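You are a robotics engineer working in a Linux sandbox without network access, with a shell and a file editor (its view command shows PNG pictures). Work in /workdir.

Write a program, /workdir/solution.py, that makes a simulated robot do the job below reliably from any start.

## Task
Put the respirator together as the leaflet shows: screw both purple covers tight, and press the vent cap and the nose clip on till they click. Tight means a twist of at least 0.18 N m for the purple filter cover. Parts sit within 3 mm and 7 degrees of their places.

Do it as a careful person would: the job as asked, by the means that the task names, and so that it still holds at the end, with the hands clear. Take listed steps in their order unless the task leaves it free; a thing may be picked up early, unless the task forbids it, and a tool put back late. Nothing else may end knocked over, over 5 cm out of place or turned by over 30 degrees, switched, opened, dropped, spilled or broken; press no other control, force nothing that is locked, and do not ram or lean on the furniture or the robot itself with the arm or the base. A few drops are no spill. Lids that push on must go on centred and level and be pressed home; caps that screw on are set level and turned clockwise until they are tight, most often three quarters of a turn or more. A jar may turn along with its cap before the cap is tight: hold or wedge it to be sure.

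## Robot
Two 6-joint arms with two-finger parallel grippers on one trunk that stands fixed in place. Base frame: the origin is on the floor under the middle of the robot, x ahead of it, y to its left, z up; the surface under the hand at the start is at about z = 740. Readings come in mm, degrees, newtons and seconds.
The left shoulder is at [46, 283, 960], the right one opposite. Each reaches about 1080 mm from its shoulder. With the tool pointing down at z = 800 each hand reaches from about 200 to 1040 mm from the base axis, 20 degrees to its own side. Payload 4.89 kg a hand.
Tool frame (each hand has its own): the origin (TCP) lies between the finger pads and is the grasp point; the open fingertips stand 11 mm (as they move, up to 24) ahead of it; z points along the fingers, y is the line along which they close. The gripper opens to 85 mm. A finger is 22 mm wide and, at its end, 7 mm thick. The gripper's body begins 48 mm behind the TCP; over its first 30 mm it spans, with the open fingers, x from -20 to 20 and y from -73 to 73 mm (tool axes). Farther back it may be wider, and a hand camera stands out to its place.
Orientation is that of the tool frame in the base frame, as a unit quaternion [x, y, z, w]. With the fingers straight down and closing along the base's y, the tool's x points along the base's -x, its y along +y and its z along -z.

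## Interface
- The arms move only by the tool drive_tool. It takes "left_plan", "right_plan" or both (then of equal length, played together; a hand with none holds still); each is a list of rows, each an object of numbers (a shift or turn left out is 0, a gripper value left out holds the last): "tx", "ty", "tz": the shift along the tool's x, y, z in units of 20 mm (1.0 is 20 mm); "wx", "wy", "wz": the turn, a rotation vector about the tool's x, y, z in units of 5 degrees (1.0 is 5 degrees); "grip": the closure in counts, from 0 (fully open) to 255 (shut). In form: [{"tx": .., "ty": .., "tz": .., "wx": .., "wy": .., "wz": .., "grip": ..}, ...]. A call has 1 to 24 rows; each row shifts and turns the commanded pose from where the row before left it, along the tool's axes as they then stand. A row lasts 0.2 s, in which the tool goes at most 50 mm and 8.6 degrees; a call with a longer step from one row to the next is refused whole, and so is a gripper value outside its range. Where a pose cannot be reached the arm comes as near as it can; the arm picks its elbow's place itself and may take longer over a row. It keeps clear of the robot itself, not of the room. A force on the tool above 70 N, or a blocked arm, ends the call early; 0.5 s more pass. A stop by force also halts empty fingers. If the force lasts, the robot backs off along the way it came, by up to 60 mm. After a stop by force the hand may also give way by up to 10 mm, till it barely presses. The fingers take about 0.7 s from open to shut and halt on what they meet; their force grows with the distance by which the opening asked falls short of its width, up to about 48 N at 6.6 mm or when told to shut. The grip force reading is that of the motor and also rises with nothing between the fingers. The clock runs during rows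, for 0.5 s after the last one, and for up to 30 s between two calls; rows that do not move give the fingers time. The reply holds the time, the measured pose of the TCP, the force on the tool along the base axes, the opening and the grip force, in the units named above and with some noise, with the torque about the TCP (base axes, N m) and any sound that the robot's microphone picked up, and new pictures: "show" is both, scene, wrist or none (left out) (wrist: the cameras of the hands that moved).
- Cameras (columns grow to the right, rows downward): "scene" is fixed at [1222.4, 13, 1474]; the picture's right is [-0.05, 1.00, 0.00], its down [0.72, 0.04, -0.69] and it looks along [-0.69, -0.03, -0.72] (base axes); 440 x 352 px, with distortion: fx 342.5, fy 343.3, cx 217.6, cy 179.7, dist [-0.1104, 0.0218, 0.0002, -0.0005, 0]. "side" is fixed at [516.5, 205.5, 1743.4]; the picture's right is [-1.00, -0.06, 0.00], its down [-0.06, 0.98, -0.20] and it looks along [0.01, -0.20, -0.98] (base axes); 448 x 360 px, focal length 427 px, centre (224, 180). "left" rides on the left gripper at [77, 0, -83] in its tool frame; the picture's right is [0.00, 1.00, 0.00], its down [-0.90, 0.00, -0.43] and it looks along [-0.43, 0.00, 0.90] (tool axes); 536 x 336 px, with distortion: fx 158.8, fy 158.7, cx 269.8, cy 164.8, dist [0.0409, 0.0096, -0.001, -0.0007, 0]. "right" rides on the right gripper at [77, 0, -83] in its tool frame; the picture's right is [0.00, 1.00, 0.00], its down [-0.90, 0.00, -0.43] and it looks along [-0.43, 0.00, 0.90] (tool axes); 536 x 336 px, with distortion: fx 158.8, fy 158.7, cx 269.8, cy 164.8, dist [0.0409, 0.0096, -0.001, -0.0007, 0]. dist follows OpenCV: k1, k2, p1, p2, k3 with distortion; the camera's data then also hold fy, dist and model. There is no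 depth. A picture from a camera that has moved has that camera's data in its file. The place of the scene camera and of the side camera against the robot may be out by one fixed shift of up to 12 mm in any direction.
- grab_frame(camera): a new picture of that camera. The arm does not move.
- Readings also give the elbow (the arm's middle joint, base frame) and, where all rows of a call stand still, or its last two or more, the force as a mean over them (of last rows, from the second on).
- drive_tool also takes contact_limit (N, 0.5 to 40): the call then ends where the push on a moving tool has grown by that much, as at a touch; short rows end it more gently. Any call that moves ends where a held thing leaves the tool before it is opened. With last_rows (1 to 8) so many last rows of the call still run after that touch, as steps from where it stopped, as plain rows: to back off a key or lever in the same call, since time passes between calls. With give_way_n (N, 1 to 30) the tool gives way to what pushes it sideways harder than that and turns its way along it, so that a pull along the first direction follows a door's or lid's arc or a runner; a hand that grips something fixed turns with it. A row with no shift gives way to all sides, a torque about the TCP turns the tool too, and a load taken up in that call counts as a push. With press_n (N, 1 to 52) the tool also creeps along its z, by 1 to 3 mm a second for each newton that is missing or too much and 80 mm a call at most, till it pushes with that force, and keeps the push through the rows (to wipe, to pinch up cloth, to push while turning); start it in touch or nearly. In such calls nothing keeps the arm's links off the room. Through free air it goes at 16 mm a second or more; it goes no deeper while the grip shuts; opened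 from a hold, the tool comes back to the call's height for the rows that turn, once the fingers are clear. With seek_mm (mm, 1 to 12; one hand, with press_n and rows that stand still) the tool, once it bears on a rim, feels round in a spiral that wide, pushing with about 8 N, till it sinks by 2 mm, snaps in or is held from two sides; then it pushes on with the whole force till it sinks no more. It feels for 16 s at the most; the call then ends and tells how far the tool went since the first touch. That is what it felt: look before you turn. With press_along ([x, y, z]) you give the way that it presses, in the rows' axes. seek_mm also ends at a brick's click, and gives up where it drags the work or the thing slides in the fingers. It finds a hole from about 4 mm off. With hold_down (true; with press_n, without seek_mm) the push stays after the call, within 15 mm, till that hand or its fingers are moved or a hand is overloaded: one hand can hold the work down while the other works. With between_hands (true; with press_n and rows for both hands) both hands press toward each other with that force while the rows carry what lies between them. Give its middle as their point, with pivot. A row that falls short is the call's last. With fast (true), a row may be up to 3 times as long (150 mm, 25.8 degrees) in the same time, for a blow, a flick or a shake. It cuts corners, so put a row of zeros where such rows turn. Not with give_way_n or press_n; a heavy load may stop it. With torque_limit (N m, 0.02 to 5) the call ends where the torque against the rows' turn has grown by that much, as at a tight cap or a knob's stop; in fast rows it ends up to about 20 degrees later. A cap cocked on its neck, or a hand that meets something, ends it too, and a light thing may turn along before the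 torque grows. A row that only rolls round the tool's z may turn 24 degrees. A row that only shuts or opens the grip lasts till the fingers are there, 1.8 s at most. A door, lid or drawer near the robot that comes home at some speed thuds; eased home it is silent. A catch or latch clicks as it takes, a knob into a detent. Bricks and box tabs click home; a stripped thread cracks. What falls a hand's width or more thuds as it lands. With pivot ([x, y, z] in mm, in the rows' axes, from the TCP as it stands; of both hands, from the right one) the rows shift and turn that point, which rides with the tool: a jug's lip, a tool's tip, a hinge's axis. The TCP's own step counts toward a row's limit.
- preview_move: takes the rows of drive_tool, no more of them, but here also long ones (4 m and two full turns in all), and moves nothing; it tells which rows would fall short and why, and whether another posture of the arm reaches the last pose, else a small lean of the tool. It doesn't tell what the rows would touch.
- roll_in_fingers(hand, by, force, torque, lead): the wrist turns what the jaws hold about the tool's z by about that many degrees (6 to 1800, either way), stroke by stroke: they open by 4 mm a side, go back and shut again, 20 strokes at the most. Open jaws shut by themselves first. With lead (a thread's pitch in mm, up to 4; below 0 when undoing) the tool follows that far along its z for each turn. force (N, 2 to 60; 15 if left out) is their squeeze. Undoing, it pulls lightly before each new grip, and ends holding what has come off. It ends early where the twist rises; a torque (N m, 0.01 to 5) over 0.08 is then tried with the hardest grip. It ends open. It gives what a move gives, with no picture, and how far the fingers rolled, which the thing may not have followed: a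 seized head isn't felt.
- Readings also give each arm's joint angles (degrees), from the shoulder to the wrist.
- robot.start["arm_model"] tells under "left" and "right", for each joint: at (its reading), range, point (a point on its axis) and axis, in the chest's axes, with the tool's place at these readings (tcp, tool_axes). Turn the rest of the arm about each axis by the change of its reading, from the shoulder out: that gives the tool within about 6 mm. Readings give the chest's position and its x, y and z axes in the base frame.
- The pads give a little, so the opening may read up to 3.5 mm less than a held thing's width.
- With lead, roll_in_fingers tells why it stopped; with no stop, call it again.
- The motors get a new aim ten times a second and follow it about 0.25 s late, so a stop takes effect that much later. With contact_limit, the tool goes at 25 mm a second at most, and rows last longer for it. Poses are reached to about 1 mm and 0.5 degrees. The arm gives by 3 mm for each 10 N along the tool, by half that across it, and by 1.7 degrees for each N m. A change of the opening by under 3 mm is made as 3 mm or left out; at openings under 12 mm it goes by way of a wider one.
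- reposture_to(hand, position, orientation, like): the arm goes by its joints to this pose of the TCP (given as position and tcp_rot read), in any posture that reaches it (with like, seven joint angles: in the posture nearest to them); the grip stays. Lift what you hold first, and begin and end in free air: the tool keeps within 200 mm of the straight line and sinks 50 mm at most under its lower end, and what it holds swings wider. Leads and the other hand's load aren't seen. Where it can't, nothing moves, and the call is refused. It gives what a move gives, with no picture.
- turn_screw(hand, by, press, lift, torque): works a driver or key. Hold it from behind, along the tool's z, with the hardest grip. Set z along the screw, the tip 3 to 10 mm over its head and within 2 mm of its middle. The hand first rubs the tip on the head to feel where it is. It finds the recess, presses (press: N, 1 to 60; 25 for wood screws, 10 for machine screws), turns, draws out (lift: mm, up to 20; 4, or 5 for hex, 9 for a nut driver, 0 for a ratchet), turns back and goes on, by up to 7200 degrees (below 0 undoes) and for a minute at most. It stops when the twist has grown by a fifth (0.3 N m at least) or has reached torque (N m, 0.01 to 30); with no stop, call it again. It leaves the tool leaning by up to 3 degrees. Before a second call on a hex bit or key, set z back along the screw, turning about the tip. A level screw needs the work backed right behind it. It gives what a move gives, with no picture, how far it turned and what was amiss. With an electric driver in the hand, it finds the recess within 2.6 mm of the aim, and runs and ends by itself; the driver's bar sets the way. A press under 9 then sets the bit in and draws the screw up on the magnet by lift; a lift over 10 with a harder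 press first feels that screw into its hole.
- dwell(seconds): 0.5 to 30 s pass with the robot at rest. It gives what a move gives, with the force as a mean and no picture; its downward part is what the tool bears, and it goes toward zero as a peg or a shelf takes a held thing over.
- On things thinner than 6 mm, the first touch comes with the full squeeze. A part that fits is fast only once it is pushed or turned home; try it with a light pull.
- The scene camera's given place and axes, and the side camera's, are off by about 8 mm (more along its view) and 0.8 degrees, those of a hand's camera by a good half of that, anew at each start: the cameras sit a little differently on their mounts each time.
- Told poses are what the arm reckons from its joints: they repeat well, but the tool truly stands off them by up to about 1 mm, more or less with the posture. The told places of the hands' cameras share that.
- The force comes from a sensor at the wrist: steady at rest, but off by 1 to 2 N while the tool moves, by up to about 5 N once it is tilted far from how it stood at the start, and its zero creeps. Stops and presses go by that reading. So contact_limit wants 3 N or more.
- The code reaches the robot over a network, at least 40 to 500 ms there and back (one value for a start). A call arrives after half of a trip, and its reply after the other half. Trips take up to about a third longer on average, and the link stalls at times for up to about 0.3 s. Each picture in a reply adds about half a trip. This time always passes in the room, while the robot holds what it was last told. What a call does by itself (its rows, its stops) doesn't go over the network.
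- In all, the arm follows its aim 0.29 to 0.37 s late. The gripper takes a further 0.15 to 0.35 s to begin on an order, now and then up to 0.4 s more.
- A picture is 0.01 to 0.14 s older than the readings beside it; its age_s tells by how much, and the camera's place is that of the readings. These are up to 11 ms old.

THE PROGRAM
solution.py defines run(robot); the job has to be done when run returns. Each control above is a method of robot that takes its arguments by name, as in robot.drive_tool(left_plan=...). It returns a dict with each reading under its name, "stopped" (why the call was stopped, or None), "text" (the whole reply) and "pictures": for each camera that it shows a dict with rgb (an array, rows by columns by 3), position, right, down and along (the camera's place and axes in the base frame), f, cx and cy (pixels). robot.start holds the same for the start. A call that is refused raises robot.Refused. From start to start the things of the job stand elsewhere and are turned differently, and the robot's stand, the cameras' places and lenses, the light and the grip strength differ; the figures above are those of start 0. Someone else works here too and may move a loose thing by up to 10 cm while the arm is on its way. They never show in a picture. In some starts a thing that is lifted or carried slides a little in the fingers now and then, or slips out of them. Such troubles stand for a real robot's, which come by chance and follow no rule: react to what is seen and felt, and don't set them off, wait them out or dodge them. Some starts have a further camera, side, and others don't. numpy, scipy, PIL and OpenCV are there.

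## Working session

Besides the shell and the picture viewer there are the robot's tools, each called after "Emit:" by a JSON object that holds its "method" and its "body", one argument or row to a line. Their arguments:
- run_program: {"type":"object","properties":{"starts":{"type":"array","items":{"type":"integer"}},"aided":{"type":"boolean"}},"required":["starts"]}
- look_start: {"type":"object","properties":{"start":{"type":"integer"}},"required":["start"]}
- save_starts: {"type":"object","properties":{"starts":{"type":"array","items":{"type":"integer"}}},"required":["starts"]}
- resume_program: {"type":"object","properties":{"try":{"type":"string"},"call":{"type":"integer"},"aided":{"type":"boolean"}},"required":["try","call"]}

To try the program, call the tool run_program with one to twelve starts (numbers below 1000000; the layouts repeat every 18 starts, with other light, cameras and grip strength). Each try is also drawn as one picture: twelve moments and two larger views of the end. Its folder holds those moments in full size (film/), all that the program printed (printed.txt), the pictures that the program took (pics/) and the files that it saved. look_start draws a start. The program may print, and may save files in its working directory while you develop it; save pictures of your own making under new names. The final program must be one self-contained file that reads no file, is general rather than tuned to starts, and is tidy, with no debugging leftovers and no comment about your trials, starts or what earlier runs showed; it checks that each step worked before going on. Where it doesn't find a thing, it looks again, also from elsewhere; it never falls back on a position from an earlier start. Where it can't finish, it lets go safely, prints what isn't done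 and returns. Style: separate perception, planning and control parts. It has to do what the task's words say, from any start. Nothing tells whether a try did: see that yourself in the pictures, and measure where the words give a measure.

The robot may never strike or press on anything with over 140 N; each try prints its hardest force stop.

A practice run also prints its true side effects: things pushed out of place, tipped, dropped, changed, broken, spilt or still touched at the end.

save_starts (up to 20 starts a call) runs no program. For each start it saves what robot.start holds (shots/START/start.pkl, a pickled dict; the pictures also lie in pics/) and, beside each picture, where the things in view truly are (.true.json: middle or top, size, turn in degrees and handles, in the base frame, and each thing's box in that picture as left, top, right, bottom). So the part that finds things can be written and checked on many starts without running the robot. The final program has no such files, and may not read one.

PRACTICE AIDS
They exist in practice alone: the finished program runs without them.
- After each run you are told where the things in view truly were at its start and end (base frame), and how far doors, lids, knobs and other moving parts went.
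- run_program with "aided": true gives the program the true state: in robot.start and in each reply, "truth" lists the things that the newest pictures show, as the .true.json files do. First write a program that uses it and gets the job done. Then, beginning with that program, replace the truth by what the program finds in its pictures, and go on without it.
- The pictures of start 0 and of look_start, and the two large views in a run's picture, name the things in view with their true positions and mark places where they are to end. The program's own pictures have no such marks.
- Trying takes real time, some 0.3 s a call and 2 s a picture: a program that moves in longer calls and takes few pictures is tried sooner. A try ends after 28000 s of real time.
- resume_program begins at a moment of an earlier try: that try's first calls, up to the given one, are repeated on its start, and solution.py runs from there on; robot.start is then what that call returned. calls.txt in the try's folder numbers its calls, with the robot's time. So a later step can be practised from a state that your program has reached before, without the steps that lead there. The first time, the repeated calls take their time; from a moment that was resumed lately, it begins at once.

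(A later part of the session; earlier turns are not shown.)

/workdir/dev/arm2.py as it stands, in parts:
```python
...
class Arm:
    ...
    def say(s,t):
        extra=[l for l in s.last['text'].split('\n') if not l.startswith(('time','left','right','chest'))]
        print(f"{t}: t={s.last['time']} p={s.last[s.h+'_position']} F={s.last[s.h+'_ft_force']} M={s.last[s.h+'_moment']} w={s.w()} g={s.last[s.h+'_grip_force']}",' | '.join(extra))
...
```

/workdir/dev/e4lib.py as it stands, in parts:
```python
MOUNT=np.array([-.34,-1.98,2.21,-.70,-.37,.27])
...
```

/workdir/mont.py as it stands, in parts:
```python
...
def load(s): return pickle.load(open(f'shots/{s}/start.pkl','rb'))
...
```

Emit:
{"method": "resume_program", "body": {
  "try": "010_start0",
  "call": 386,
  "aided": true
}}

```text
start 0: the program ran to its end; ended at 560 s after 45 calls; force stops 0; side effects: resp cover1 is still touched; picture: runs/011_start0/film.png
truly, at the start (base frame, mm): respirator mask middle [643.0, -133.0, 789.0], turned 138.0 degrees; blue valve disc middle [897.0, 109.0, 754.0], turned 109.0 degrees; blue valve disc middle [504.0, 35.0, 754.0], turned 28.0 degrees; blue valve disc middle [712.0, -4.0, 754.0], turned -107.0 degrees; orange sealing ring middle [649.0, 100.0, 759.0], turned -135.0 degrees; grey filter cartridge middle [806.0, 201.0, 762.0], turned -36.0 degrees; white filter disc middle [745.0, 139.0, 759.0], turned -135.0 degrees; orange sealing ring middle [437.0, -112.0, 759.0], turned -135.0 degrees; grey filter cartridge middle [340.0, -170.0, 762.0], turned 132.0 degrees; white filter disc middle [398.0, -207.0, 759.0], turned -135.0 degrees; purple filter cover middle [813.0, 6.0, 769.0], turned 67.0 degrees; purple filter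 cover middle [489.0, -278.0, 769.0], turned -147.0 degrees; silver vent cap middle [773.0, -73.0, 759.0], turned 140.0 degrees; yellow nose clip middle [426.0, -339.0, 755.0], turned 155.0 degrees; leaflet middle [770.0, -317.0, 873.0], turned -133.0 degrees; teal project board middle [610.0, -73.0, 748.0], turned -135.0 degrees
truly, at the end (base frame, mm): respirator mask middle [643.0, -132.0, 789.0], turned 138.0 degrees; blue valve disc middle [897.0, 109.0, 754.0], turned 109.0 degrees; blue valve disc middle [609.0, -102.0, 822.0], turned 27.0 degrees; orange sealing ring middle [649.0, 101.0, 759.0], turned -135.0 degrees; grey filter cartridge middle [806.0, 201.0, 762.0], turned -36.0 degrees; white filter disc middle [745.0, 139.0, 759.0], turned -135.0 degrees; orange sealing ring middle [608.0, -102.0, 819.0], turned -135.0 degrees; grey filter cartridge middle [609.0, -101.0, 835.0], turned 132.0 degrees; white filter disc middle [609.0, -102.0, 848.0], turned -135.0 degrees; purple filter cover middle [813.0, 6.0, 769.0], turned 67.0 degrees; purple filter cover middle [609.0, -102.0, 843.0], turned -150.0 degrees; silver vent cap middle [678.0, -94.0, 824.0], turned 53.0 degrees; yellow nose clip middle [612.0, -167.0, 817.0], turned 138.0 degrees; teal project board middle [610.0, -73.0, 748.0], turned -135.0 degrees; leaflet middle [770.0, -317.0, 873.0], turned -133.0 degrees; silver upper ladder middle [705.0, -111.0, 416.0], turned -135.0 degrees
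.0, -132.0, 789.0], 138.0, 0, [749.0, 829.0]), ('purple filter cover', [609.0, -102.0, 846.0], 173.0, 0, [825.0, 866.0])]
turn: t=533.6 p=[608.3, -100.9, 853.5] F=[-1.8, -1.1, 6.1] M=[0.26, 0.13, -0.02] w=65.5 g=47.0 
     [('respirator mask', [643.0, -132.0, 789.0], 138.0, 0, [749.0, 829.0]), ('purple filter cover', [609.0, -102.0, 845.0], 124.0, 0, [825.0, 866.0])]
turn: t=536.2 p=[608.6, -100.8, 853.0] F=[-0.5, 0.1, 4.2] M=[-0.1, 0.26, 0.01] w=65.5 g=47.4 
     [('respirator mask', [643.0, -132.0, 789.0], 138.0, 0, [749.0, 829.0]), ('purple filter cover', [609.0, -102.0, 845.0], 74.0, 0, [824.0, 865.0])]
turn: t=538.7 p=[608.6, -100.8, 852.6] F=[-0.7, 0.1, 4.5] M=[-0.09, 0.19, 0.02] w=65.5 g=47.3 
     [('respirator mask', [643.0, -132.0, 789.0], 138.0, 0, [749.0, 829.0]), ('purple filter cover', [609.0, -102.0, 845.0], 23.0, 0, [824.0, 865.0])]
turn: t=541.2 p=[608.3, -101.0, 852.3] F=[-0.9, -0.5, 4.2] M=[0.21, 0.24, 0.01] w=65.5 g=47.3 
     [('respirator mask', [643.0, -132.0, 789.0], 138.0, 0, [749.0, 829.0]), ('purple filter cover', [609.0, -102.0, 844.0], -26.0, 0, [824.0, 865.0])]
open: t=543.5 p=[608.3, -101.0, 852.3] F=[-0.4, 0.5, -0.1] M=[-0.06, -0.09, -0.02] w=77.8 g=0.1 
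back: t=547.0 p=[607.6, -100.6, 849.5] F=[0.0, 0.2, -0.2] M=[-0.03, -0.01, -0.03] w=77.8 g=0.1 
shut: t=549.2 p=[607.9, -100.6, 850.4] F=[-1.0, 0.4, -0.2] M=[-0.06, -0.45, 0.01] w=65.5 g=47.6 
     [('respirator mask', [643.0, -132.0, 789.0], 138.0, 0, [749.0, 829.0]), ('purple filter cover', [609.0, -102.0, 844.0], -26.0, 0, [824.0, 865.0])]
turn: t=551.7 p=[608.2, -100.7, 849.9] F=[-1.3, 0.2, 4.6] M=[-0.25, -0.07, 0.01] w=65.5 g=47.5 
     [('respirator mask', [643.0, -132.0, 789.0], 138.0, 0, [749.0, 829.0]), ('purple filter cover', [609.0, -102.0, 844.0], -76.0, 0, [823.0, 864.0])]
turn: t=554.3 p=[608.5, -100.8, 849.5] F=[1.4, 1.2, 3.3] M=[-0.49, -0.1, 0.02] w=65.5 g=47.9 
     [('respirator mask', [643.0, -132.0, 789.0], 138.0, 0, [749.0, 829.0]), ('purple filter cover', [609.0, -102.0, 843.0], -126.0, 0, [823.0, 864.0])]
turn: t=556.3 p=[608.5, -101.0, 849.0] F=[0.4, 0.4, -0.6] M=[0.17, -0.37, -0.24] w=65.5 g=45.5 stopped in row 5 (right hand): the torque grew by the amount asked; the commanded pose is now the measured one
     [('respirator mask', [643.0, -132.0, 789.0], 138.0, 0, [749.0, 829.0]), ('purple filter cover', [609.0, -102.0, 843.0], -151.0, 0, [823.0, 864.0])]
rest: t=557.9 p=[608.5, -101.0, 849.0] F=[1.0, -0.1, 0.0] M=[0.22, -0.18, -0.07] w=65.5 g=45.6
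```

```bash
cd /workdir; cat runs/011_start0/printed.txt | cut -c1-420
```

```text
turn: t=497.3 p=[608.1, -101.0, 859.9] F=[-1.3, -0.6, 4.6] M=[0.01, -0.02, 0.04] w=64.8 g=18.3 
     [('respirator mask', [643.0, -132.0, 789.0], 138.0, 0, [749.0, 829.0]), ('purple filter cover', [609.0, -102.0, 849.0], 163.0, 0, [828.0, 869.0])]
turn: t=499.8 p=[608.4, -101.1, 859.6] F=[-1.6, 0.0, 4.9] M=[-0.08, -0.06, 0.01] w=64.8 g=18.2 
     [('respirator mask', [643.0, -132.0, 789.0], 138.0, 0, [749.0, 829.0]), ('purple filter cover', [609.0, -102.0, 848.0], 113.0, 0, [828.0, 869.0])]
open: t=502.1 p=[608.4, -101.1, 859.6] F=[-0.4, 0.3, 0.3] M=[-0.03, -0.07, -0.02] w=77.0 g=0.0 
back: t=505.6 p=[608.1, -100.9, 857.7] F=[-0.2, 0.0, -0.2] M=[0.01, -0.04, -0.01] w=77.0 g=0.1 
shut: t=507.9 p=[608.0, -100.9, 858.0] F=[-0.1, 0.1, 0.2] M=[-0.01, -0.02, -0.02] w=65.2 g=47.3 
     [('respirator mask', [643.0, -132.0, 789.0], 138.0, 0, [749.0, 829.0]), ('purple filter cover', [609.0, -102.0, 848.0], 113.0, 0, [828.0, 869.0])]
turn: t=510.3 p=[608.2, -100.9, 857.6] F=[-0.8, -0.6, 4.9] M=[0.01, 0.04, 0.02] w=65.2 g=47.3 
     [('respirator mask', [643.0, -132.0, 789.0], 138.0, 0, [749.0, 829.0]), ('purple filter cover', [609.0, -102.0, 848.0], 63.0, 0, [827.0, 868.0])]
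turn: t=512.8 p=[608.3, -101.0, 857.2] F=[-1.4, -0.4, 4.6] M=[0.0, -0.08, 0.01] w=65.2 g=47.3 
     [('respirator mask', [643.0, -132.0, 789.0], 138.0, 0, [749.0, 829.0]), ('purple filter cover', [609.0, -102.0, 847.0], 13.0, 0, [827.0, 868.0])]
turn: t=515.4 p=[608.3, -101.0, 856.8] F=[-1.1, -0.2, 4.2] M=[-0.02, -0.03, 0.03] w=65.2 g=47.6 
     [('respirator mask', [643.0, -132.0, 789.0], 138.0, 0, [749.0, 829.0]), ('purple filter cover', [609.0, -102.0, 847.0], -37.0, 0, [827.0, 868.0])]
turn: t=517.9 p=[608.2, -101.1, 856.4] F=[-1.1, -3.3, 4.8] M=[0.01, 0.01, 0.01] w=65.2 g=46.6 
     [('respirator mask', [643.0, -132.0, 789.0], 138.0, 0, [749.0, 829.0]), ('purple filter cover', [609.0, -102.0, 847.0], -87.0, 0, [826.0, 867.0])]
turn: t=520.4 p=[608.0, -101.2, 855.9] F=[-2.2, -2.3, 6.4] M=[-0.09, 0.22, 0.03] w=65.2 g=47.4 
     [('respirator mask', [643.0, -132.0, 789.0], 138.0, 0, [749.0, 829.0]), ('purple filter cover', [609.0, -102.0, 846.0], -137.0, 0, [826.0, 867.0])]
open: t=522.7 p=[608.0, -101.2, 855.9] F=[0.2, 0.8, 0.0] M=[-0.11, 0.03, 0.0] w=78.1 g=0.0 
back: t=526.2 p=[608.0, -101.0, 853.9] F=[-0.2, 0.6, -0.1] M=[-0.08, -0.03, -0.02] w=78.1 g=0.1 
shut: t=528.6 p=[608.1, -100.8, 854.3] F=[-0.4, 0.5, -0.1] M=[-0.08, -0.08, -0.05] w=65.5 g=47.5 
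     [('respirator mask', [643.0, -132.0, 789.0], 138.0, 0, [749.0, 829.0]), ('purple filter cover', [609.0, -102.0, 846.0], -137.0, 0, [826.0, 867.0])]
turn: t=531.1 p=[608.2, -100.8, 853.9] F=[-1.4, -0.6, 4.7] M=[-0.03, -0.01, 0.01] w=65.5 g=47.5 
     [('respirator mask', [643.0, -132.0, 789.0], 138.0, 0, [749.0, 829.0]), ('purple filter cover', [609.0, -102.0, 846.0], 173.0, 0, [825.0, 866.0])]
turn: t=533.6 p=[608.3, -100.9, 853.5] F=[-1.8, -1.1, 6.1] M=[0.26, 0.13, -0.02] w=65.5 g=47.0 
     [('respirator mask', [643.0, -132.0, 789.0], 138.0, 0, [749.0, 829.0]), ('purple filter cover', [609.0, -102.0, 845.0], 124.0, 0, [825.0, 866.0])]
turn: t=536.2 p=[608.6, -100.8, 853.0] F=[-0.5, 0.1, 4.2] M=[-0.1, 0.26, 0.01] w=65.5 g=47.4 
     [('respirator mask', [643.0, -132.0, 789.0], 138.0, 0, [749.0, 829.0]), ('purple filter cover', [609.0, -102.0, 845.0], 74.0, 0, [824.0, 865.0])]
turn: t=538.7 p=[608.6, -100.8, 852.6] F=[-0.7, 0.1, 4.5] M=[-0.09, 0.19, 0.02] w=65.5 g=47.3 
     [('respirator mask', [643.0, -132.0, 789.0], 138.0, 0, [749.0, 829.0]), ('purple filter cover', [609.0, -102.0, 845.0], 23.0, 0, [824.0, 865.0])]
turn: t=541.2 p=[608.3, -101.0, 852.3] F=[-0.9, -0.5, 4.2] M=[0.21, 0.24, 0.01] w=65.5 g=47.3 
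     [('respirator mask', [643.0, -132.0, 789.0], 138.0, 0, [749.0, 829.0]), ('purple filter cover', [609.0, -102.0, 844.0], -26.0, 0, [824.0, 865.0])]
open: t=543.5 p=[608.3, -101.0, 852.3] F=[-0.4, 0.5, -0.1] M=[-0.06, -0.09, -0.02] w=77.8 g=0.1 
back: t=547.0 p=[607.6, -100.6, 849.5] F=[0.0, 0.2, -0.2] M=[-0.03, -0.01, -0.03] w=77.8 g=0.1 
shut: t=549.2 p=[607.9, -100.6, 850.4] F=[-1.0, 0.4, -0.2] M=[-0.06, -0.45, 0.01] w=65.5 g=47.6 
     [('respirator mask', [643.0, -132.0, 789.0], 138.0, 0, [749.0, 829.0]), ('purple filter cover', [609.0, -102.0, 844.0], -26.0, 0, [824.0, 865.0])]
turn: t=551.7 p=[608.2, -100.7, 849.9] F=[-1.3, 0.2, 4.6] M=[-0.25, -0.07, 0.01] w=65.5 g=47.5 
     [('respirator mask', [643.0, -132.0, 789.0], 138.0, 0, [749.0, 829.0]), ('purple filter cover', [609.0, -102.0, 844.0], -76.0, 0, [823.0, 864.0])]
turn: t=554.3 p=[608.5, -100.8, 849.5] F=[1.4, 1.2, 3.3] M=[-0.49, -0.1, 0.02] w=65.5 g=47.9 
     [('respirator mask', [643.0, -132.0, 789.0], 138.0, 0, [749.0, 829.0]), ('purple filter cover', [609.0, -102.0, 843.0], -126.0, 0, [823.0, 864.0])]
turn: t=556.3 p=[608.5, -101.0, 849.0] F=[0.4, 0.4, -0.6] M=[0.17, -0.37, -0.24] w=65.5 g=45.5 stopped in row 5 (right hand): the torque grew by the amount asked; the commanded pose is now the measured one
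     [('respirator mask', [643.0, -132.0, 789.0], 138.0, 0, [749.0, 829.0]), ('purple filter cover', [609.0, -102.0, 843.0], -151.0, 0, [823.0, 864.0])]
rest: t=557.9 p=[608.5, -101.0, 849.0] F=[1.0, -0.1, 0.0] M=[0.22, -0.18, -0.07] w=65.5 g=45.6 
```

```bash
cd /workdir; tail -1 runs/011_start0/calls.txt; cat > dev/e10.py <<'E'
def run(robot):
    A=Arm(robot,'right',MOUNT)
    def st(): print('    ',[(t['name'],t['centre'],t['yaw'],t['tilt'],t['foot_top_z']) for t in robot.grab_frame(camera='right')['truth'] if t['centre'][2]>780 and ('cover' in t['name'] or 'mask' in t['name'])])
    def call(say,rows,**k): A.last=robot.drive_tool(right_plan=rows,**k); A.say(say+' '+str(A.last['right_joint angles'][-1]))
    for i in range(16):
        call('turn',[dict(wz=.4),{},{}])
        if i%2: st()
        if abs(A.last['right_moment'][2])>1.5: break
E
cat dev/core.py dev/arm2.py dev/e4lib.py dev/e7lib.py dev/e10.py > solution.py; python3 -c "
import pickle,pprint
d=pickle.load(open('shots/0/start.pkl','rb')); print(d.keys()); pprint.pprint(d['arm_model'],width=200)
d=pickle.load(open('shots/5/start.pkl','rb'));pprint.pprint(d['arm_model']['left'],width=200)"
```

```text
431 559.4 s grab_frame
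dict_keys(['stopped', 'text', 'time', 'left_position', 'left_tcp_rot', 'left_ft_force', 'left_moment', 'left_gripper_width', 'left_grip_force', 'left_joint angles', 'left_elbow', 'right_position', 'right_tcp_rot', 'right_ft_force', 'right_moment', 'right_gripper_width', 'right_grip_force', 'right_joint angles', 'right_elbow', 'chest position', 'chest axes', 'pictures', 'arm_model'])
{'left': {'at': [5.91, 8.67, 0.0, 99.45, 108.1, 90.0, 5.92],
          'axis': [[0.0, 0.0, -1.0], [0.1029, 0.9947, 0.0], [0.0, 0.0, 0.0], [0.1029, 0.9947, 0.0], [-0.1029, -0.9947, 0.0], [0.9947, -0.1029, -0.0002], [0.0002, -0.0001, 1.0]],
          'point': [[60.0, 420.0, 0.0], [45.8, 282.7, 0.0], [45.8, 282.7, 0.0], [123.0, 406.4, 420.1], [493.6, 368.1, 298.3], [480.5, 241.8, 298.3], [580.0, 231.5, 198.2]],
          'range': [[-170.0, 170.0], [-95.0, 112.0], [0.0, 0.0], [2.0, 164.0], [-66.0, 273.0], [-170.0, 170.0], [-175.0, 175.0]],
          'slides': [False, False, False, False, False, False, False],
          'tcp': [579.9, 231.5, 56.2],
          'tool_axes': [[-1.0, -0.0002, 0.0002], [-0.0002, 1.0, 0.0001], [-0.0002, 0.0001, -1.0]]},
 'right': {'at': [2.34, 6.52, 0.0, 96.18, 102.68, 89.99, 2.23],
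           'axis': [[0.0, 0.0, 1.0], [-0.0407, 0.9992, 0.0], [0.0, 0.0, 0.0], [-0.0407, 0.9992, 0.0], [0.0407, -0.9992, 0.0], [-0.9992, -0.0407, 0.0004], [-0.0004, 0.0002, -1.0]],
           'point': [[60.0, -420.0, 0.0], [54.4, -282.1, 0.0], [54.4, -282.1, 0.0], [107.9, -411.0, 422.3], [490.0, -395.5, 336.1], [484.8, -268.6, 336.1], [584.7, -264.5, 236.0]],
           'range': [[-170.0, 170.0], [-95.0, 112.0], [0.0, 0.0], [2.0, 164.0], [-66.0, 273.0], [-170.0, 170.0], [-175.0, 175.0]],
           'slides': [False, False, False, False, False, False, False],
           'tcp': [584.6, -264.4, 94.0],
           'tool_axes': [[-1.0, -0.0017, 0.0004], [-0.0017, 1.0, 0.0002], [-0.0004, 0.0002, -1.0]]}}
{'at': [1.63, 18.65, 0.0, 81.46, 100.11, 90.06, 1.66],
 'axis': [[0.0, 0.0, -1.0], [0.0285, 0.9996, 0.0], [0.0, 0.0, 0.0], [0.0285, 0.9996, 0.0], [-0.0285, -0.9996, 0.0], [0.9996, -0.0285, 0.0001], [-0.0001, -0.001, 1.0]],
 'point': [[60.0, 420.0, 0.0], [56.1, 282.1, 0.0], [56.1, 282.1, 0.0], [195.7, 409.1, 402.7], [581.4, 398.1, 333.9], [577.8, 271.2, 333.9], [677.8, 268.4, 233.9]],
 'range': [[-170.0, 170.0], [-95.0, 112.0], [0.0, 0.0], [2.0, 164.0], [-66.0, 273.0], [-170.0, 170.0], [-175.0, 175.0]],
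 'slides': [False, False, False, False, False, False, False],
 'tcp': [677.8, 268.6, 91.8],
 'tool_axes': [[-1.0, -0.0004, -0.0001], [-0.0004, 1.0, 0.001], [0.0001, 0.001, -1.0]]}
```

Emit:
{"method": "resume_program", "body": {
  "try": "011_start0",
  "call": 431,
  "aided": true
}}

```text
start 0: the program ran to its end; ended at 588 s after 24 calls; force stops 0; side effects: resp cover1 is still touched; picture: runs/012_start0/film.png
truly, at the start (base frame, mm): respirator mask middle [643.0, -133.0, 789.0], turned 138.0 degrees; blue valve disc middle [897.0, 109.0, 754.0], turned 109.0 degrees; blue valve disc middle [504.0, 35.0, 754.0], turned 28.0 degrees; blue valve disc middle [712.0, -4.0, 754.0], turned -107.0 degrees; orange sealing ring middle [649.0, 100.0, 759.0], turned -135.0 degrees; grey filter cartridge middle [806.0, 201.0, 762.0], turned -36.0 degrees; white filter disc middle [745.0, 139.0, 759.0], turned -135.0 degrees; orange sealing ring middle [437.0, -112.0, 759.0], turned -135.0 degrees; grey filter cartridge middle [340.0, -170.0, 762.0], turned 132.0 degrees; white filter disc middle [398.0, -207.0, 759.0], turned -135.0 degrees; purple filter cover middle [813.0, 6.0, 769.0], turned 67.0 degrees; purple filter cover middle [489.0, -278.0, 769.0], turned -147.0 degrees; silver vent cap middle [773.0, -73.0, 759.0], turned 140.0 degrees; yellow nose clip middle [426.0, -339.0, 755.0], turned 155.0 degrees; leaflet middle [770.0, -317.0, 873.0], turned -133.0 degrees; teal project board middle [610.0, -73.0, 748.0], turned -135.0 degrees
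truly, at the end (base frame, mm): respirator mask middle [634.0, -139.0, 789.0], turned 124.0 degrees; blue valve disc middle [897.0, 109.0, 754.0], turned 109.0 degrees; orange sealing ring middle [649.0, 100.0, 759.0], turned -135.0 degrees; grey filter cartridge middle [806.0, 201.0, 762.0], turned -36.0 degrees; white filter disc middle [745.0, 139.0, 759.0], turned -135.0 degrees; purple filter cover middle [813.0, 6.0, 769.0], turned 67.0 degrees; purple filter cover middle [608.0, -101.0, 843.0], turned -179.0 degrees; silver vent cap middle [677.0, -109.0, 824.0], turned 39.0 degrees; yellow nose clip middle [596.0, -165.0, 817.0], turned 124.0 degrees; teal project board middle [610.0, -73.0, 748.0], turned -135.0 degrees; leaflet middle [770.0, -317.0, 873.0], turned -133.0 degrees; silver upper ladder middle [705.0, -111.0, 416.0], turned -135.0 degrees
0], -154.0, 0, [823.0, 864.0])]
turn 46.9: t=564.5 p=[608.5, -101.0, 848.7] F=[0.4, -0.4, 0.2] M=[0.17, 0.04, 0.25] w=65.5 g=45.3 
turn 48.9: t=566.0 p=[608.6, -101.0, 848.7] F=[-1.0, -1.4, 1.3] M=[0.26, 0.04, 0.34] w=65.5 g=44.8 
     [('respirator mask', [643.0, -132.0, 789.0], 138.0, 0, [749.0, 829.0]), ('purple filter cover', [609.0, -102.0, 843.0], -157.0, 0, [823.0, 864.0])]
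turn 50.6: t=567.9 p=[608.6, -100.9, 848.7] F=[-3.2, -2.7, 2.0] M=[0.64, 0.03, 0.26] w=65.5 g=44.3 
turn 53.0: t=569.7 p=[608.5, -100.6, 848.7] F=[-3.9, -1.4, 0.7] M=[0.11, -0.4, 0.19] w=65.5 g=45.2 
     [('respirator mask', [642.0, -132.0, 789.0], 137.0, 0, [749.0, 829.0]), ('purple filter cover', [608.0, -101.0, 843.0], -160.0, 0, [823.0, 864.0])]
turn 54.9: t=571.6 p=[608.1, -100.5, 848.6] F=[-0.3, 2.9, -0.5] M=[0.05, -0.47, 0.4] w=65.5 g=44.4 
turn 56.9: t=573.1 p=[608.3, -100.6, 848.6] F=[1.4, 0.5, 1.1] M=[-0.56, 0.49, 0.35] w=65.5 g=45.1 
     [('respirator mask', [641.0, -133.0, 789.0], 136.0, 0, [749.0, 829.0]), ('purple filter cover', [608.0, -101.0, 843.0], -164.0, 0, [823.0, 864.0])]
turn 58.9: t=575.0 p=[608.3, -100.5, 848.7] F=[-3.8, 2.3, 2.6] M=[0.04, -0.1, 0.33] w=65.5 g=44.6 
turn 60.9: t=576.5 p=[608.0, -100.7, 848.8] F=[2.6, 3.2, -0.1] M=[0.1, 0.23, 0.25] w=65.5 g=44.9 
     [('respirator mask', [640.0, -134.0, 789.0], 134.0, 0, [749.0, 829.0]), ('purple filter cover', [608.0, -101.0, 843.0], -167.0, 0, [823.0, 864.0])]
turn 63.0: t=578.4 p=[608.5, -100.5, 848.7] F=[0.9, 2.2, 0.0] M=[0.09, -0.64, 0.58] w=65.2 g=44.3 
turn 65.0: t=579.9 p=[609.1, -100.9, 848.6] F=[1.7, 1.1, 1.2] M=[-0.82, 0.19, 0.31] w=65.2 g=44.5 
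     [('respirator mask', [640.0, -136.0, 789.0], 132.0, 0, [749.0, 829.0]), ('purple filter cover', [609.0, -101.0, 843.0], -171.0, 0, [823.0, 864.0])]
turn 67.4: t=582.0 p=[608.2, -100.8, 848.3] F=[-3.7, -0.7, -0.6] M=[0.0, -0.36, -0.11] w=65.2 g=44.1 
turn 69.6: t=583.5 p=[607.7, -100.6, 848.3] F=[-1.7, 2.3, 0.0] M=[0.27, -0.58, -0.06] w=65.2 g=44.7 
     [('respirator mask', [636.0, -137.0, 789.0], 128.0, 0, [749.0, 829.0]), ('purple filter cover', [608.0, -101.0, 843.0], -175.0, 0, [823.0, 864.0])]
turn 71.8: t=585.6 p=[607.7, -100.3, 848.6] F=[-1.6, 1.8, -0.1] M=[0.0, -0.56, -0.04] w=65.2 g=44.1 
turn 73.0: t=587.1 p=[608.4, -100.4, 848.7] F=[1.6, 3.0, 0.2] M=[-0.02, -0.26, 0.31] w=65.2 g=44.1 
     [('respirator mask', [634.0, -139.0, 789.0], 124.0, 0, [749.0, 829.0]), ('purple filter cover', [608.0, -101.0, 843.0], -179.0, 0, [823.0, 864.0])]
```

```bash
cd /workdir; cat runs/012_start0/printed.txt | cut -c1-220
```

```text
turn 43.0: t=561.1 p=[608.5, -101.0, 848.8] F=[-0.2, -0.3, -0.1] M=[0.28, -0.38, 0.14] w=65.5 g=45.4 
turn 45.2: t=562.6 p=[608.5, -101.0, 848.7] F=[-0.1, -0.8, 0.0] M=[0.31, -0.36, 0.22] w=65.5 g=45.4 
     [('respirator mask', [643.0, -132.0, 789.0], 138.0, 0, [749.0, 829.0]), ('purple filter cover', [609.0, -102.0, 843.0], -154.0, 0, [823.0, 864.0])]
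turn 46.9: t=564.5 p=[608.5, -101.0, 848.7] F=[0.4, -0.4, 0.2] M=[0.17, 0.04, 0.25] w=65.5 g=45.3 
turn 48.9: t=566.0 p=[608.6, -101.0, 848.7] F=[-1.0, -1.4, 1.3] M=[0.26, 0.04, 0.34] w=65.5 g=44.8 
     [('respirator mask', [643.0, -132.0, 789.0], 138.0, 0, [749.0, 829.0]), ('purple filter cover', [609.0, -102.0, 843.0], -157.0, 0, [823.0, 864.0])]
turn 50.6: t=567.9 p=[608.6, -100.9, 848.7] F=[-3.2, -2.7, 2.0] M=[0.64, 0.03, 0.26] w=65.5 g=44.3 
turn 53.0: t=569.7 p=[608.5, -100.6, 848.7] F=[-3.9, -1.4, 0.7] M=[0.11, -0.4, 0.19] w=65.5 g=45.2 
     [('respirator mask', [642.0, -132.0, 789.0], 137.0, 0, [749.0, 829.0]), ('purple filter cover', [608.0, -101.0, 843.0], -160.0, 0, [823.0, 864.0])]
turn 54.9: t=571.6 p=[608.1, -100.5, 848.6] F=[-0.3, 2.9, -0.5] M=[0.05, -0.47, 0.4] w=65.5 g=44.4 
turn 56.9: t=573.1 p=[608.3, -100.6, 848.6] F=[1.4, 0.5, 1.1] M=[-0.56, 0.49, 0.35] w=65.5 g=45.1 
     [('respirator mask', [641.0, -133.0, 789.0], 136.0, 0, [749.0, 829.0]), ('purple filter cover', [608.0, -101.0, 843.0], -164.0, 0, [823.0, 864.0])]
turn 58.9: t=575.0 p=[608.3, -100.5, 848.7] F=[-3.8, 2.3, 2.6] M=[0.04, -0.1, 0.33] w=65.5 g=44.6 
turn 60.9: t=576.5 p=[608.0, -100.7, 848.8] F=[2.6, 3.2, -0.1] M=[0.1, 0.23, 0.25] w=65.5 g=44.9 
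     [('respirator mask', [640.0, -134.0, 789.0], 134.0, 0, [749.0, 829.0]), ('purple filter cover', [608.0, -101.0, 843.0], -167.0, 0, [823.0, 864.0])]
turn 63.0: t=578.4 p=[608.5, -100.5, 848.7] F=[0.9, 2.2, 0.0] M=[0.09, -0.64, 0.58] w=65.2 g=44.3 
turn 65.0: t=579.9 p=[609.1, -100.9, 848.6] F=[1.7, 1.1, 1.2] M=[-0.82, 0.19, 0.31] w=65.2 g=44.5 
     [('respirator mask', [640.0, -136.0, 789.0], 132.0, 0, [749.0, 829.0]), ('purple filter cover', [609.0, -101.0, 843.0], -171.0, 0, [823.0, 864.0])]
turn 67.4: t=582.0 p=[608.2, -100.8, 848.3] F=[-3.7, -0.7, -0.6] M=[0.0, -0.36, -0.11] w=65.2 g=44.1 
turn 69.6: t=583.5 p=[607.7, -100.6, 848.3] F=[-1.7, 2.3, 0.0] M=[0.27, -0.58, -0.06] w=65.2 g=44.7 
     [('respirator mask', [636.0, -137.0, 789.0], 128.0, 0, [749.0, 829.0]), ('purple filter cover', [608.0, -101.0, 843.0], -175.0, 0, [823.0, 864.0])]
turn 71.8: t=585.6 p=[607.7, -100.3, 848.6] F=[-1.6, 1.8, -0.1] M=[0.0, -0.56, -0.04] w=65.2 g=44.1 
turn 73.0: t=587.1 p=[608.4, -100.4, 848.7] F=[1.6, 3.0, 0.2] M=[-0.02, -0.26, 0.31] w=65.2 g=44.1 
     [('respirator mask', [634.0, -139.0, 789.0], 124.0, 0, [749.0, 829.0]), ('purple filter cover', [608.0, -101.0, 843.0], -179.0, 0, [823.0, 864.0])]
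```

```bash
cd /workdir; cat > dev/e10.py <<'E'
def run(robot):
    A=Arm(robot,'right',MOUNT)
    def st(): print('    ',[(t['name'],t['centre'],t['yaw'],t['tilt'],t['foot_top_z']) for t in robot.grab_frame(camera='right')['truth'] if t['centre'][2]>780 and ('cover' in t['name'] or 'mask' in t['name'])])
    def call(say,rows,**k): A.last=robot.drive_tool(right_plan=rows,**k); A.say(say+' '+str(A.last['right_joint angles'][-1]))
    for i in range(30):
        call('turn',[dict(wz=.3),dict(wz=.3),{},{}],press_n=18)
        if i%2: st()
        if abs(A.last['right_moment'][2])>1.5: break
    print(A.last['text'])
E
cat dev/core.py dev/arm2.py dev/e4lib.py dev/e7lib.py dev/e10.py > solution.py; grep -n "" runs/011_start0/calls.txt | tail -9
```

```text
423:423 551.7 s drive_tool
424:424 552.0 s grab_frame
425:425 554.3 s drive_tool
426:426 554.5 s grab_frame
427:427 556.3 s drive_tool
428:428 556.6 s grab_frame
429:429 557.9 s dwell
430:430 559.2 s dwell
431:431 559.4 s grab_frame
```

Emit:
{"method": "resume_program", "body": {
  "try": "011_start0",
  "call": 426,
  "aided": true
}}

```text
start 0: the program ran to its end; ended at 612 s after 45 calls; force stops 0; side effects: resp cover1 is still touched; picture: runs/013_start0/film.png
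truly, at the start (base frame, mm): respirator mask middle [643.0, -133.0, 789.0], turned 138.0 degrees; blue valve disc middle [897.0, 109.0, 754.0], turned 109.0 degrees; blue valve disc middle [504.0, 35.0, 754.0], turned 28.0 degrees; blue valve disc middle [712.0, -4.0, 754.0], turned -107.0 degrees; orange sealing ring middle [649.0, 100.0, 759.0], turned -135.0 degrees; grey filter cartridge middle [806.0, 201.0, 762.0], turned -36.0 degrees; white filter disc middle [745.0, 139.0, 759.0], turned -135.0 degrees; orange sealing ring middle [437.0, -112.0, 759.0], turned -135.0 degrees; grey filter cartridge middle [340.0, -170.0, 762.0], turned 132.0 degrees; white filter disc middle [398.0, -207.0, 759.0], turned -135.0 degrees; purple filter cover middle [813.0, 6.0, 769.0], turned 67.0 degrees; purple filter cover middle [489.0, -278.0, 769.0], turned -147.0 degrees; silver vent cap middle [773.0, -73.0, 759.0], turned 140.0 degrees; yellow nose clip middle [426.0, -339.0, 755.0], turned 155.0 degrees; leaflet middle [770.0, -317.0, 873.0], turned -133.0 degrees; teal project board middle [610.0, -73.0, 748.0], turned -135.0 degrees
truly, at the end (base frame, mm): respirator mask middle [643.0, -132.0, 789.0], turned 138.0 degrees; blue valve disc middle [897.0, 109.0, 754.0], turned 109.0 degrees; orange sealing ring middle [650.0, 101.0, 759.0], turned -135.0 degrees; grey filter cartridge middle [807.0, 201.0, 762.0], turned -36.0 degrees; white filter disc middle [745.0, 140.0, 759.0], turned -135.0 degrees; purple filter cover middle [814.0, 6.0, 769.0], turned 67.0 degrees; purple filter cover middle [609.0, -101.0, 843.0], turned -180.0 degrees; silver vent cap middle [678.0, -94.0, 824.0], turned 53.0 degrees; yellow nose clip middle [612.0, -166.0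, 817.0], turned 138.0 degrees; teal project board middle [611.0, -73.0, 748.0], turned -135.0 degrees; leaflet middle [770.0, -317.0, 873.0], turned -133.0 degrees; silver upper ladder middle [705.0, -111.0, 416.0], turned -135.0 degrees
608.3, -100.3, 843.2] F=[-5.8, -2.5, 17.6] M=[-0.03, -0.28, 1.03] w=65.5 g=47.6 
     [('respirator mask', [643.0, -132.0, 789.0], 138.0, 0, [749.0, 829.0]), ('purple filter cover', [609.0, -101.0, 843.0], -176.0, 0, [823.0, 864.0])]
turn 80.5: t=598.5 p=[608.5, -100.4, 842.3] F=[-2.6, -2.3, 18.1] M=[-0.11, 0.06, 0.79] w=65.9 g=47.9 
turn 83.6: t=600.2 p=[608.5, -100.4, 841.5] F=[-2.1, -2.4, 17.9] M=[-0.05, 0.05, 0.78] w=65.9 g=47.6 
     [('respirator mask', [643.0, -132.0, 789.0], 138.0, 0, [749.0, 829.0]), ('purple filter cover', [609.0, -101.0, 843.0], -177.0, 0, [823.0, 864.0])]
turn 87.1: t=602.4 p=[608.3, -100.4, 840.1] F=[-1.7, -2.1, 17.8] M=[-0.06, 0.13, 0.62] w=65.5 g=47.9 
turn 90.2: t=604.1 p=[608.5, -100.2, 839.4] F=[-1.1, -0.6, 16.7] M=[-0.21, 0.12, 0.48] w=65.2 g=46.5 
     [('respirator mask', [643.0, -132.0, 789.0], 138.0, 0, [749.0, 829.0]), ('purple filter cover', [609.0, -101.0, 843.0], -177.0, 0, [823.0, 864.0])]
turn 92.6: t=606.1 p=[608.4, -100.2, 838.6] F=[-1.7, -1.2, 18.7] M=[-0.23, 0.29, 0.83] w=64.8 g=44.9 
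turn 95.1: t=607.9 p=[608.5, -100.3, 838.1] F=[-0.6, 0.7, 15.3] M=[-0.05, -0.21, 1.1] w=64.8 g=44.1 
     [('respirator mask', [643.0, -132.0, 789.0], 138.0, 0, [749.0, 829.0]), ('purple filter cover', [609.0, -101.0, 843.0], -178.0, 0, [823.0, 864.0])]
turn 97.9: t=610.0 p=[608.5, -100.4, 837.4] F=[-1.2, -2.8, 17.0] M=[0.04, 0.1, 1.26] w=65.2 g=43.6 
turn 100.8: t=611.7 p=[608.6, -100.1, 836.8] F=[-1.2, -0.7, 18.0] M=[-0.34, 0.33, 1.21] w=65.2 g=44.7 
     [('respirator mask', [643.0, -132.0, 789.0], 138.0, 0, [749.0, 829.0]), ('purple filter cover', [609.0, -101.0, 843.0], -180.0, 0, [823.0, 864.0])]
time: 611.7
left_position: [399.7, 549.8, 1150.8]
left_tcp_rot: [0.0, 1.0, 0.0, 0.0]
left_ft_force: [0.1, -0.2, 0.2]
left_mean force: [0.3, -0.19, 0.08]
left_moment: [0.01, 0.01, 0.0]
left_gripper_width: 85.3
left_grip_force: 0.1
left_joint angles: [-42.5, -21.0, 0.0, 105.7, 84.7, 90.0, -42.5]
left_elbow: [-47.0, 312.0, 1357.1]
right_position: [608.6, -100.1, 836.8]
right_tcp_rot: [0.66, 0.751, 0.0, 0.005]
right_ft_force: [-1.2, -0.7, 18.0]
right_mean force: [-1.06, -1.05, 16.68]
right_moment: [-0.34, 0.33, 1.21]
right_gripper_width: 65.2
right_grip_force: 44.7
right_joint angles: [18.3, 30.6, 0.0, 98.6, 129.4, 90.5, 100.8]
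right_elbow: [263.0, -345.9, 1326.2]
right joints allow a turn about the tool's z of: [70.0, -270.0]
chest position: [-0.2, -0.1, 959.9]
chest axes: [[1.0, 0.0, 0.0003], [0.0, 1.0, 0.0], [-0.0003, 0.0, 1.0]]
```

```bash
cd /workdir; cat runs/013_start0/printed.txt | cut -c1-220 | head -48
```

```text
turn 16.0: t=556.4 p=[608.4, -100.8, 849.2] F=[-1.5, -0.9, 17.2] M=[-0.26, 0.06, 0.0] w=65.5 g=47.5 
turn 19.1: t=558.1 p=[608.5, -100.8, 849.2] F=[-5.8, -2.8, 20.0] M=[0.0, -0.09, -0.02] w=65.5 g=47.6 
     [('respirator mask', [643.0, -132.0, 789.0], 138.0, 0, [749.0, 829.0]), ('purple filter cover', [609.0, -102.0, 843.0], -132.0, 0, [823.0, 864.0])]
turn 22.0: t=560.2 p=[608.5, -100.8, 849.1] F=[-2.7, -1.5, 16.8] M=[-0.02, -0.14, 0.01] w=65.5 g=47.6 
turn 25.0: t=561.9 p=[608.5, -100.8, 849.1] F=[-3.0, -1.7, 19.1] M=[-0.05, -0.14, 0.02] w=65.5 g=47.5 
     [('respirator mask', [643.0, -132.0, 789.0], 138.0, 0, [749.0, 829.0]), ('purple filter cover', [609.0, -102.0, 843.0], -138.0, 0, [823.0, 864.0])]
turn 28.0: t=564.0 p=[608.5, -100.8, 849.0] F=[-2.1, -1.5, 19.4] M=[-0.1, 0.12, 0.03] w=65.5 g=47.8 
turn 30.9: t=565.7 p=[608.5, -100.8, 849.0] F=[-2.2, -1.3, 17.5] M=[-0.22, -0.01, 0.03] w=65.5 g=47.6 
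     [('respirator mask', [643.0, -132.0, 789.0], 138.0, 0, [749.0, 829.0]), ('purple filter cover', [609.0, -102.0, 843.0], -144.0, 0, [823.0, 864.0])]
turn 34.0: t=567.8 p=[608.5, -100.9, 848.9] F=[-2.0, -1.5, 19.1] M=[-0.07, 0.12, 0.06] w=65.5 g=47.5 
turn 37.0: t=569.5 p=[608.6, -100.9, 848.9] F=[-2.2, -1.5, 18.3] M=[-0.21, -0.11, 0.12] w=65.5 g=47.7 
     [('respirator mask', [643.0, -132.0, 789.0], 138.0, 0, [749.0, 829.0]), ('purple filter cover', [609.0, -102.0, 843.0], -150.0, 0, [823.0, 864.0])]
turn 39.6: t=571.6 p=[608.6, -100.9, 848.8] F=[-2.5, -1.8, 17.0] M=[-0.03, -0.17, 0.23] w=65.5 g=47.9 
turn 42.4: t=573.3 p=[608.7, -100.8, 848.6] F=[-1.6, -1.5, 16.2] M=[-0.02, -0.13, 0.26] w=65.5 g=47.8 
     [('respirator mask', [643.0, -132.0, 789.0], 138.0, 0, [749.0, 829.0]), ('purple filter cover', [609.0, -102.0, 843.0], -155.0, 0, [823.0, 864.0])]
turn 45.4: t=575.4 p=[608.5, -101.1, 848.1] F=[-1.4, -1.0, 16.3] M=[-0.22, -0.06, 0.32] w=65.5 g=46.5 
turn 48.5: t=577.2 p=[608.7, -101.1, 847.4] F=[-2.7, -1.2, 17.2] M=[-0.09, -0.1, 0.29] w=65.5 g=46.4 
     [('respirator mask', [643.0, -132.0, 789.0], 138.0, 0, [749.0, 829.0]), ('purple filter cover', [609.0, -102.0, 843.0], -158.0, 0, [823.0, 864.0])]
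turn 51.4: t=579.3 p=[609.0, -101.3, 846.5] F=[-1.9, -4.3, 15.5] M=[0.03, -0.4, 0.4] w=65.5 g=45.1 
turn 53.9: t=581.0 p=[609.1, -101.3, 846.4] F=[-2.4, -4.7, 17.5] M=[-0.2, -0.11, 0.6] w=65.5 g=44.4 
     [('respirator mask', [643.0, -132.0, 789.0], 138.0, 0, [749.0, 829.0]), ('purple filter cover', [609.0, -101.0, 843.0], -161.0, 0, [823.0, 864.0])]
turn 57.0: t=583.3 p=[609.0, -101.3, 846.1] F=[-4.3, -5.5, 19.5] M=[-0.09, -0.18, 0.55] w=65.5 g=45.1 
turn 59.8: t=585.1 p=[608.9, -101.1, 846.1] F=[-3.9, -5.6, 20.5] M=[-0.06, 0.27, 0.77] w=65.2 g=44.3 
     [('respirator mask', [643.0, -132.0, 789.0], 138.0, 0, [749.0, 829.0]), ('purple filter cover', [609.0, -101.0, 843.0], -165.0, 0, [823.0, 864.0])]
turn 62.6: t=587.2 p=[609.0, -101.2, 845.7] F=[-1.3, -4.9, 19.4] M=[-0.34, 0.71, 0.75] w=65.2 g=44.9 
turn 65.2: t=588.9 p=[608.6, -101.1, 845.2] F=[0.1, -4.0, 14.8] M=[0.08, -0.14, 1.01] w=65.2 g=45.1 
     [('respirator mask', [643.0, -132.0, 789.0], 138.0, 0, [749.0, 829.0]), ('purple filter cover', [609.0, -101.0, 843.0], -169.0, 0, [823.0, 864.0])]
turn 68.1: t=591.0 p=[608.5, -101.0, 844.9] F=[-0.3, -1.7, 17.7] M=[-0.3, 0.59, 1.1] w=65.2 g=45.8 
turn 70.7: t=592.7 p=[608.5, -101.0, 844.5] F=[-0.9, -1.5, 15.0] M=[-0.17, -0.26, 1.26] w=65.2 g=46.2 
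     [('respirator mask', [643.0, -132.0, 789.0], 138.0, 0, [749.0, 829.0]), ('purple filter cover', [609.0, -101.0, 843.0], -173.0, 0, [823.0, 864.0])]
turn 73.6: t=594.8 p=[608.8, -101.0, 844.1] F=[-2.5, -2.5, 21.3] M=[-0.22, 0.58, 1.15] w=65.5 g=46.3 
turn 77.3: t=596.5 p=[608.3, -100.3, 843.2] F=[-5.8, -2.5, 17.6] M=[-0.03, -0.28, 1.03] w=65.5 g=47.6 
     [('respirator mask', [643.0, -132.0, 789.0], 138.0, 0, [749.0, 829.0]), ('purple filter cover', [609.0, -101.0, 843.0], -176.0, 0, [823.0, 864.0])]
turn 80.5: t=598.5 p=[608.5, -100.4, 842.3] F=[-2.6, -2.3, 18.1] M=[-0.11, 0.06, 0.79] w=65.9 g=47.9 
turn 83.6: t=600.2 p=[608.5, -100.4, 841.5] F=[-2.1, -2.4, 17.9] M=[-0.05, 0.05, 0.78] w=65.9 g=47.6 
     [('respirator mask', [643.0, -132.0, 789.0], 138.0, 0, [749.0, 829.0]), ('purple filter cover', [609.0, -101.0, 843.0], -177.0, 0, [823.0, 864.0])]
turn 87.1: t=602.4 p=[608.3, -100.4, 840.1] F=[-1.7, -2.1, 17.8] M=[-0.06, 0.13, 0.62] w=65.5 g=47.9 
turn 90.2: t=604.1 p=[608.5, -100.2, 839.4] F=[-1.1, -0.6, 16.7] M=[-0.21, 0.12, 0.48] w=65.2 g=46.5 
     [('respirator mask', [643.0, -132.0, 789.0], 138.0, 0, [749.0, 829.0]), ('purple filter cover', [609.0, -101.0, 843.0], -177.0, 0, [823.0, 864.0])]
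turn 92.6: t=606.1 p=[608.4, -100.2, 838.6] F=[-1.7, -1.2, 18.7] M=[-0.23, 0.29, 0.83] w=64.8 g=44.9 
turn 95.1: t=607.9 p=[608.5, -100.3, 838.1] F=[-0.6, 0.7, 15.3] M=[-0.05, -0.21, 1.1] w=64.8 g=44.1 
     [('respirator mask', [643.0, -132.0, 789.0], 138.0, 0, [749.0, 829.0]), ('purple filter cover', [609.0, -101.0, 843.0], -178.0, 0, [823.0, 864.0])]
turn 97.9: t=610.0 p=[608.5, -100.4, 837.4] F=[-1.2, -2.8, 17.0] M=[0.04, 0.1, 1.26] w=65.2 g=43.6 
turn 100.8: t=611.7 p=[608.6, -100.1, 836.8] F=[-1.2, -0.7, 18.0] M=[-0.34, 0.33, 1.21] w=65.2 g=44.7 
     [('respirator mask', [643.0, -132.0, 789.0], 138.0, 0, [749.0, 829.0]), ('purple filter cover', [609.0, -101.0, 843.0], -180.0, 0, [823.0, 864.0])]
time: 611.7
left_position: [399.7, 549.8, 1150.8]
left_tcp_rot: [0.0, 1.0, 0.0, 0.0]
```

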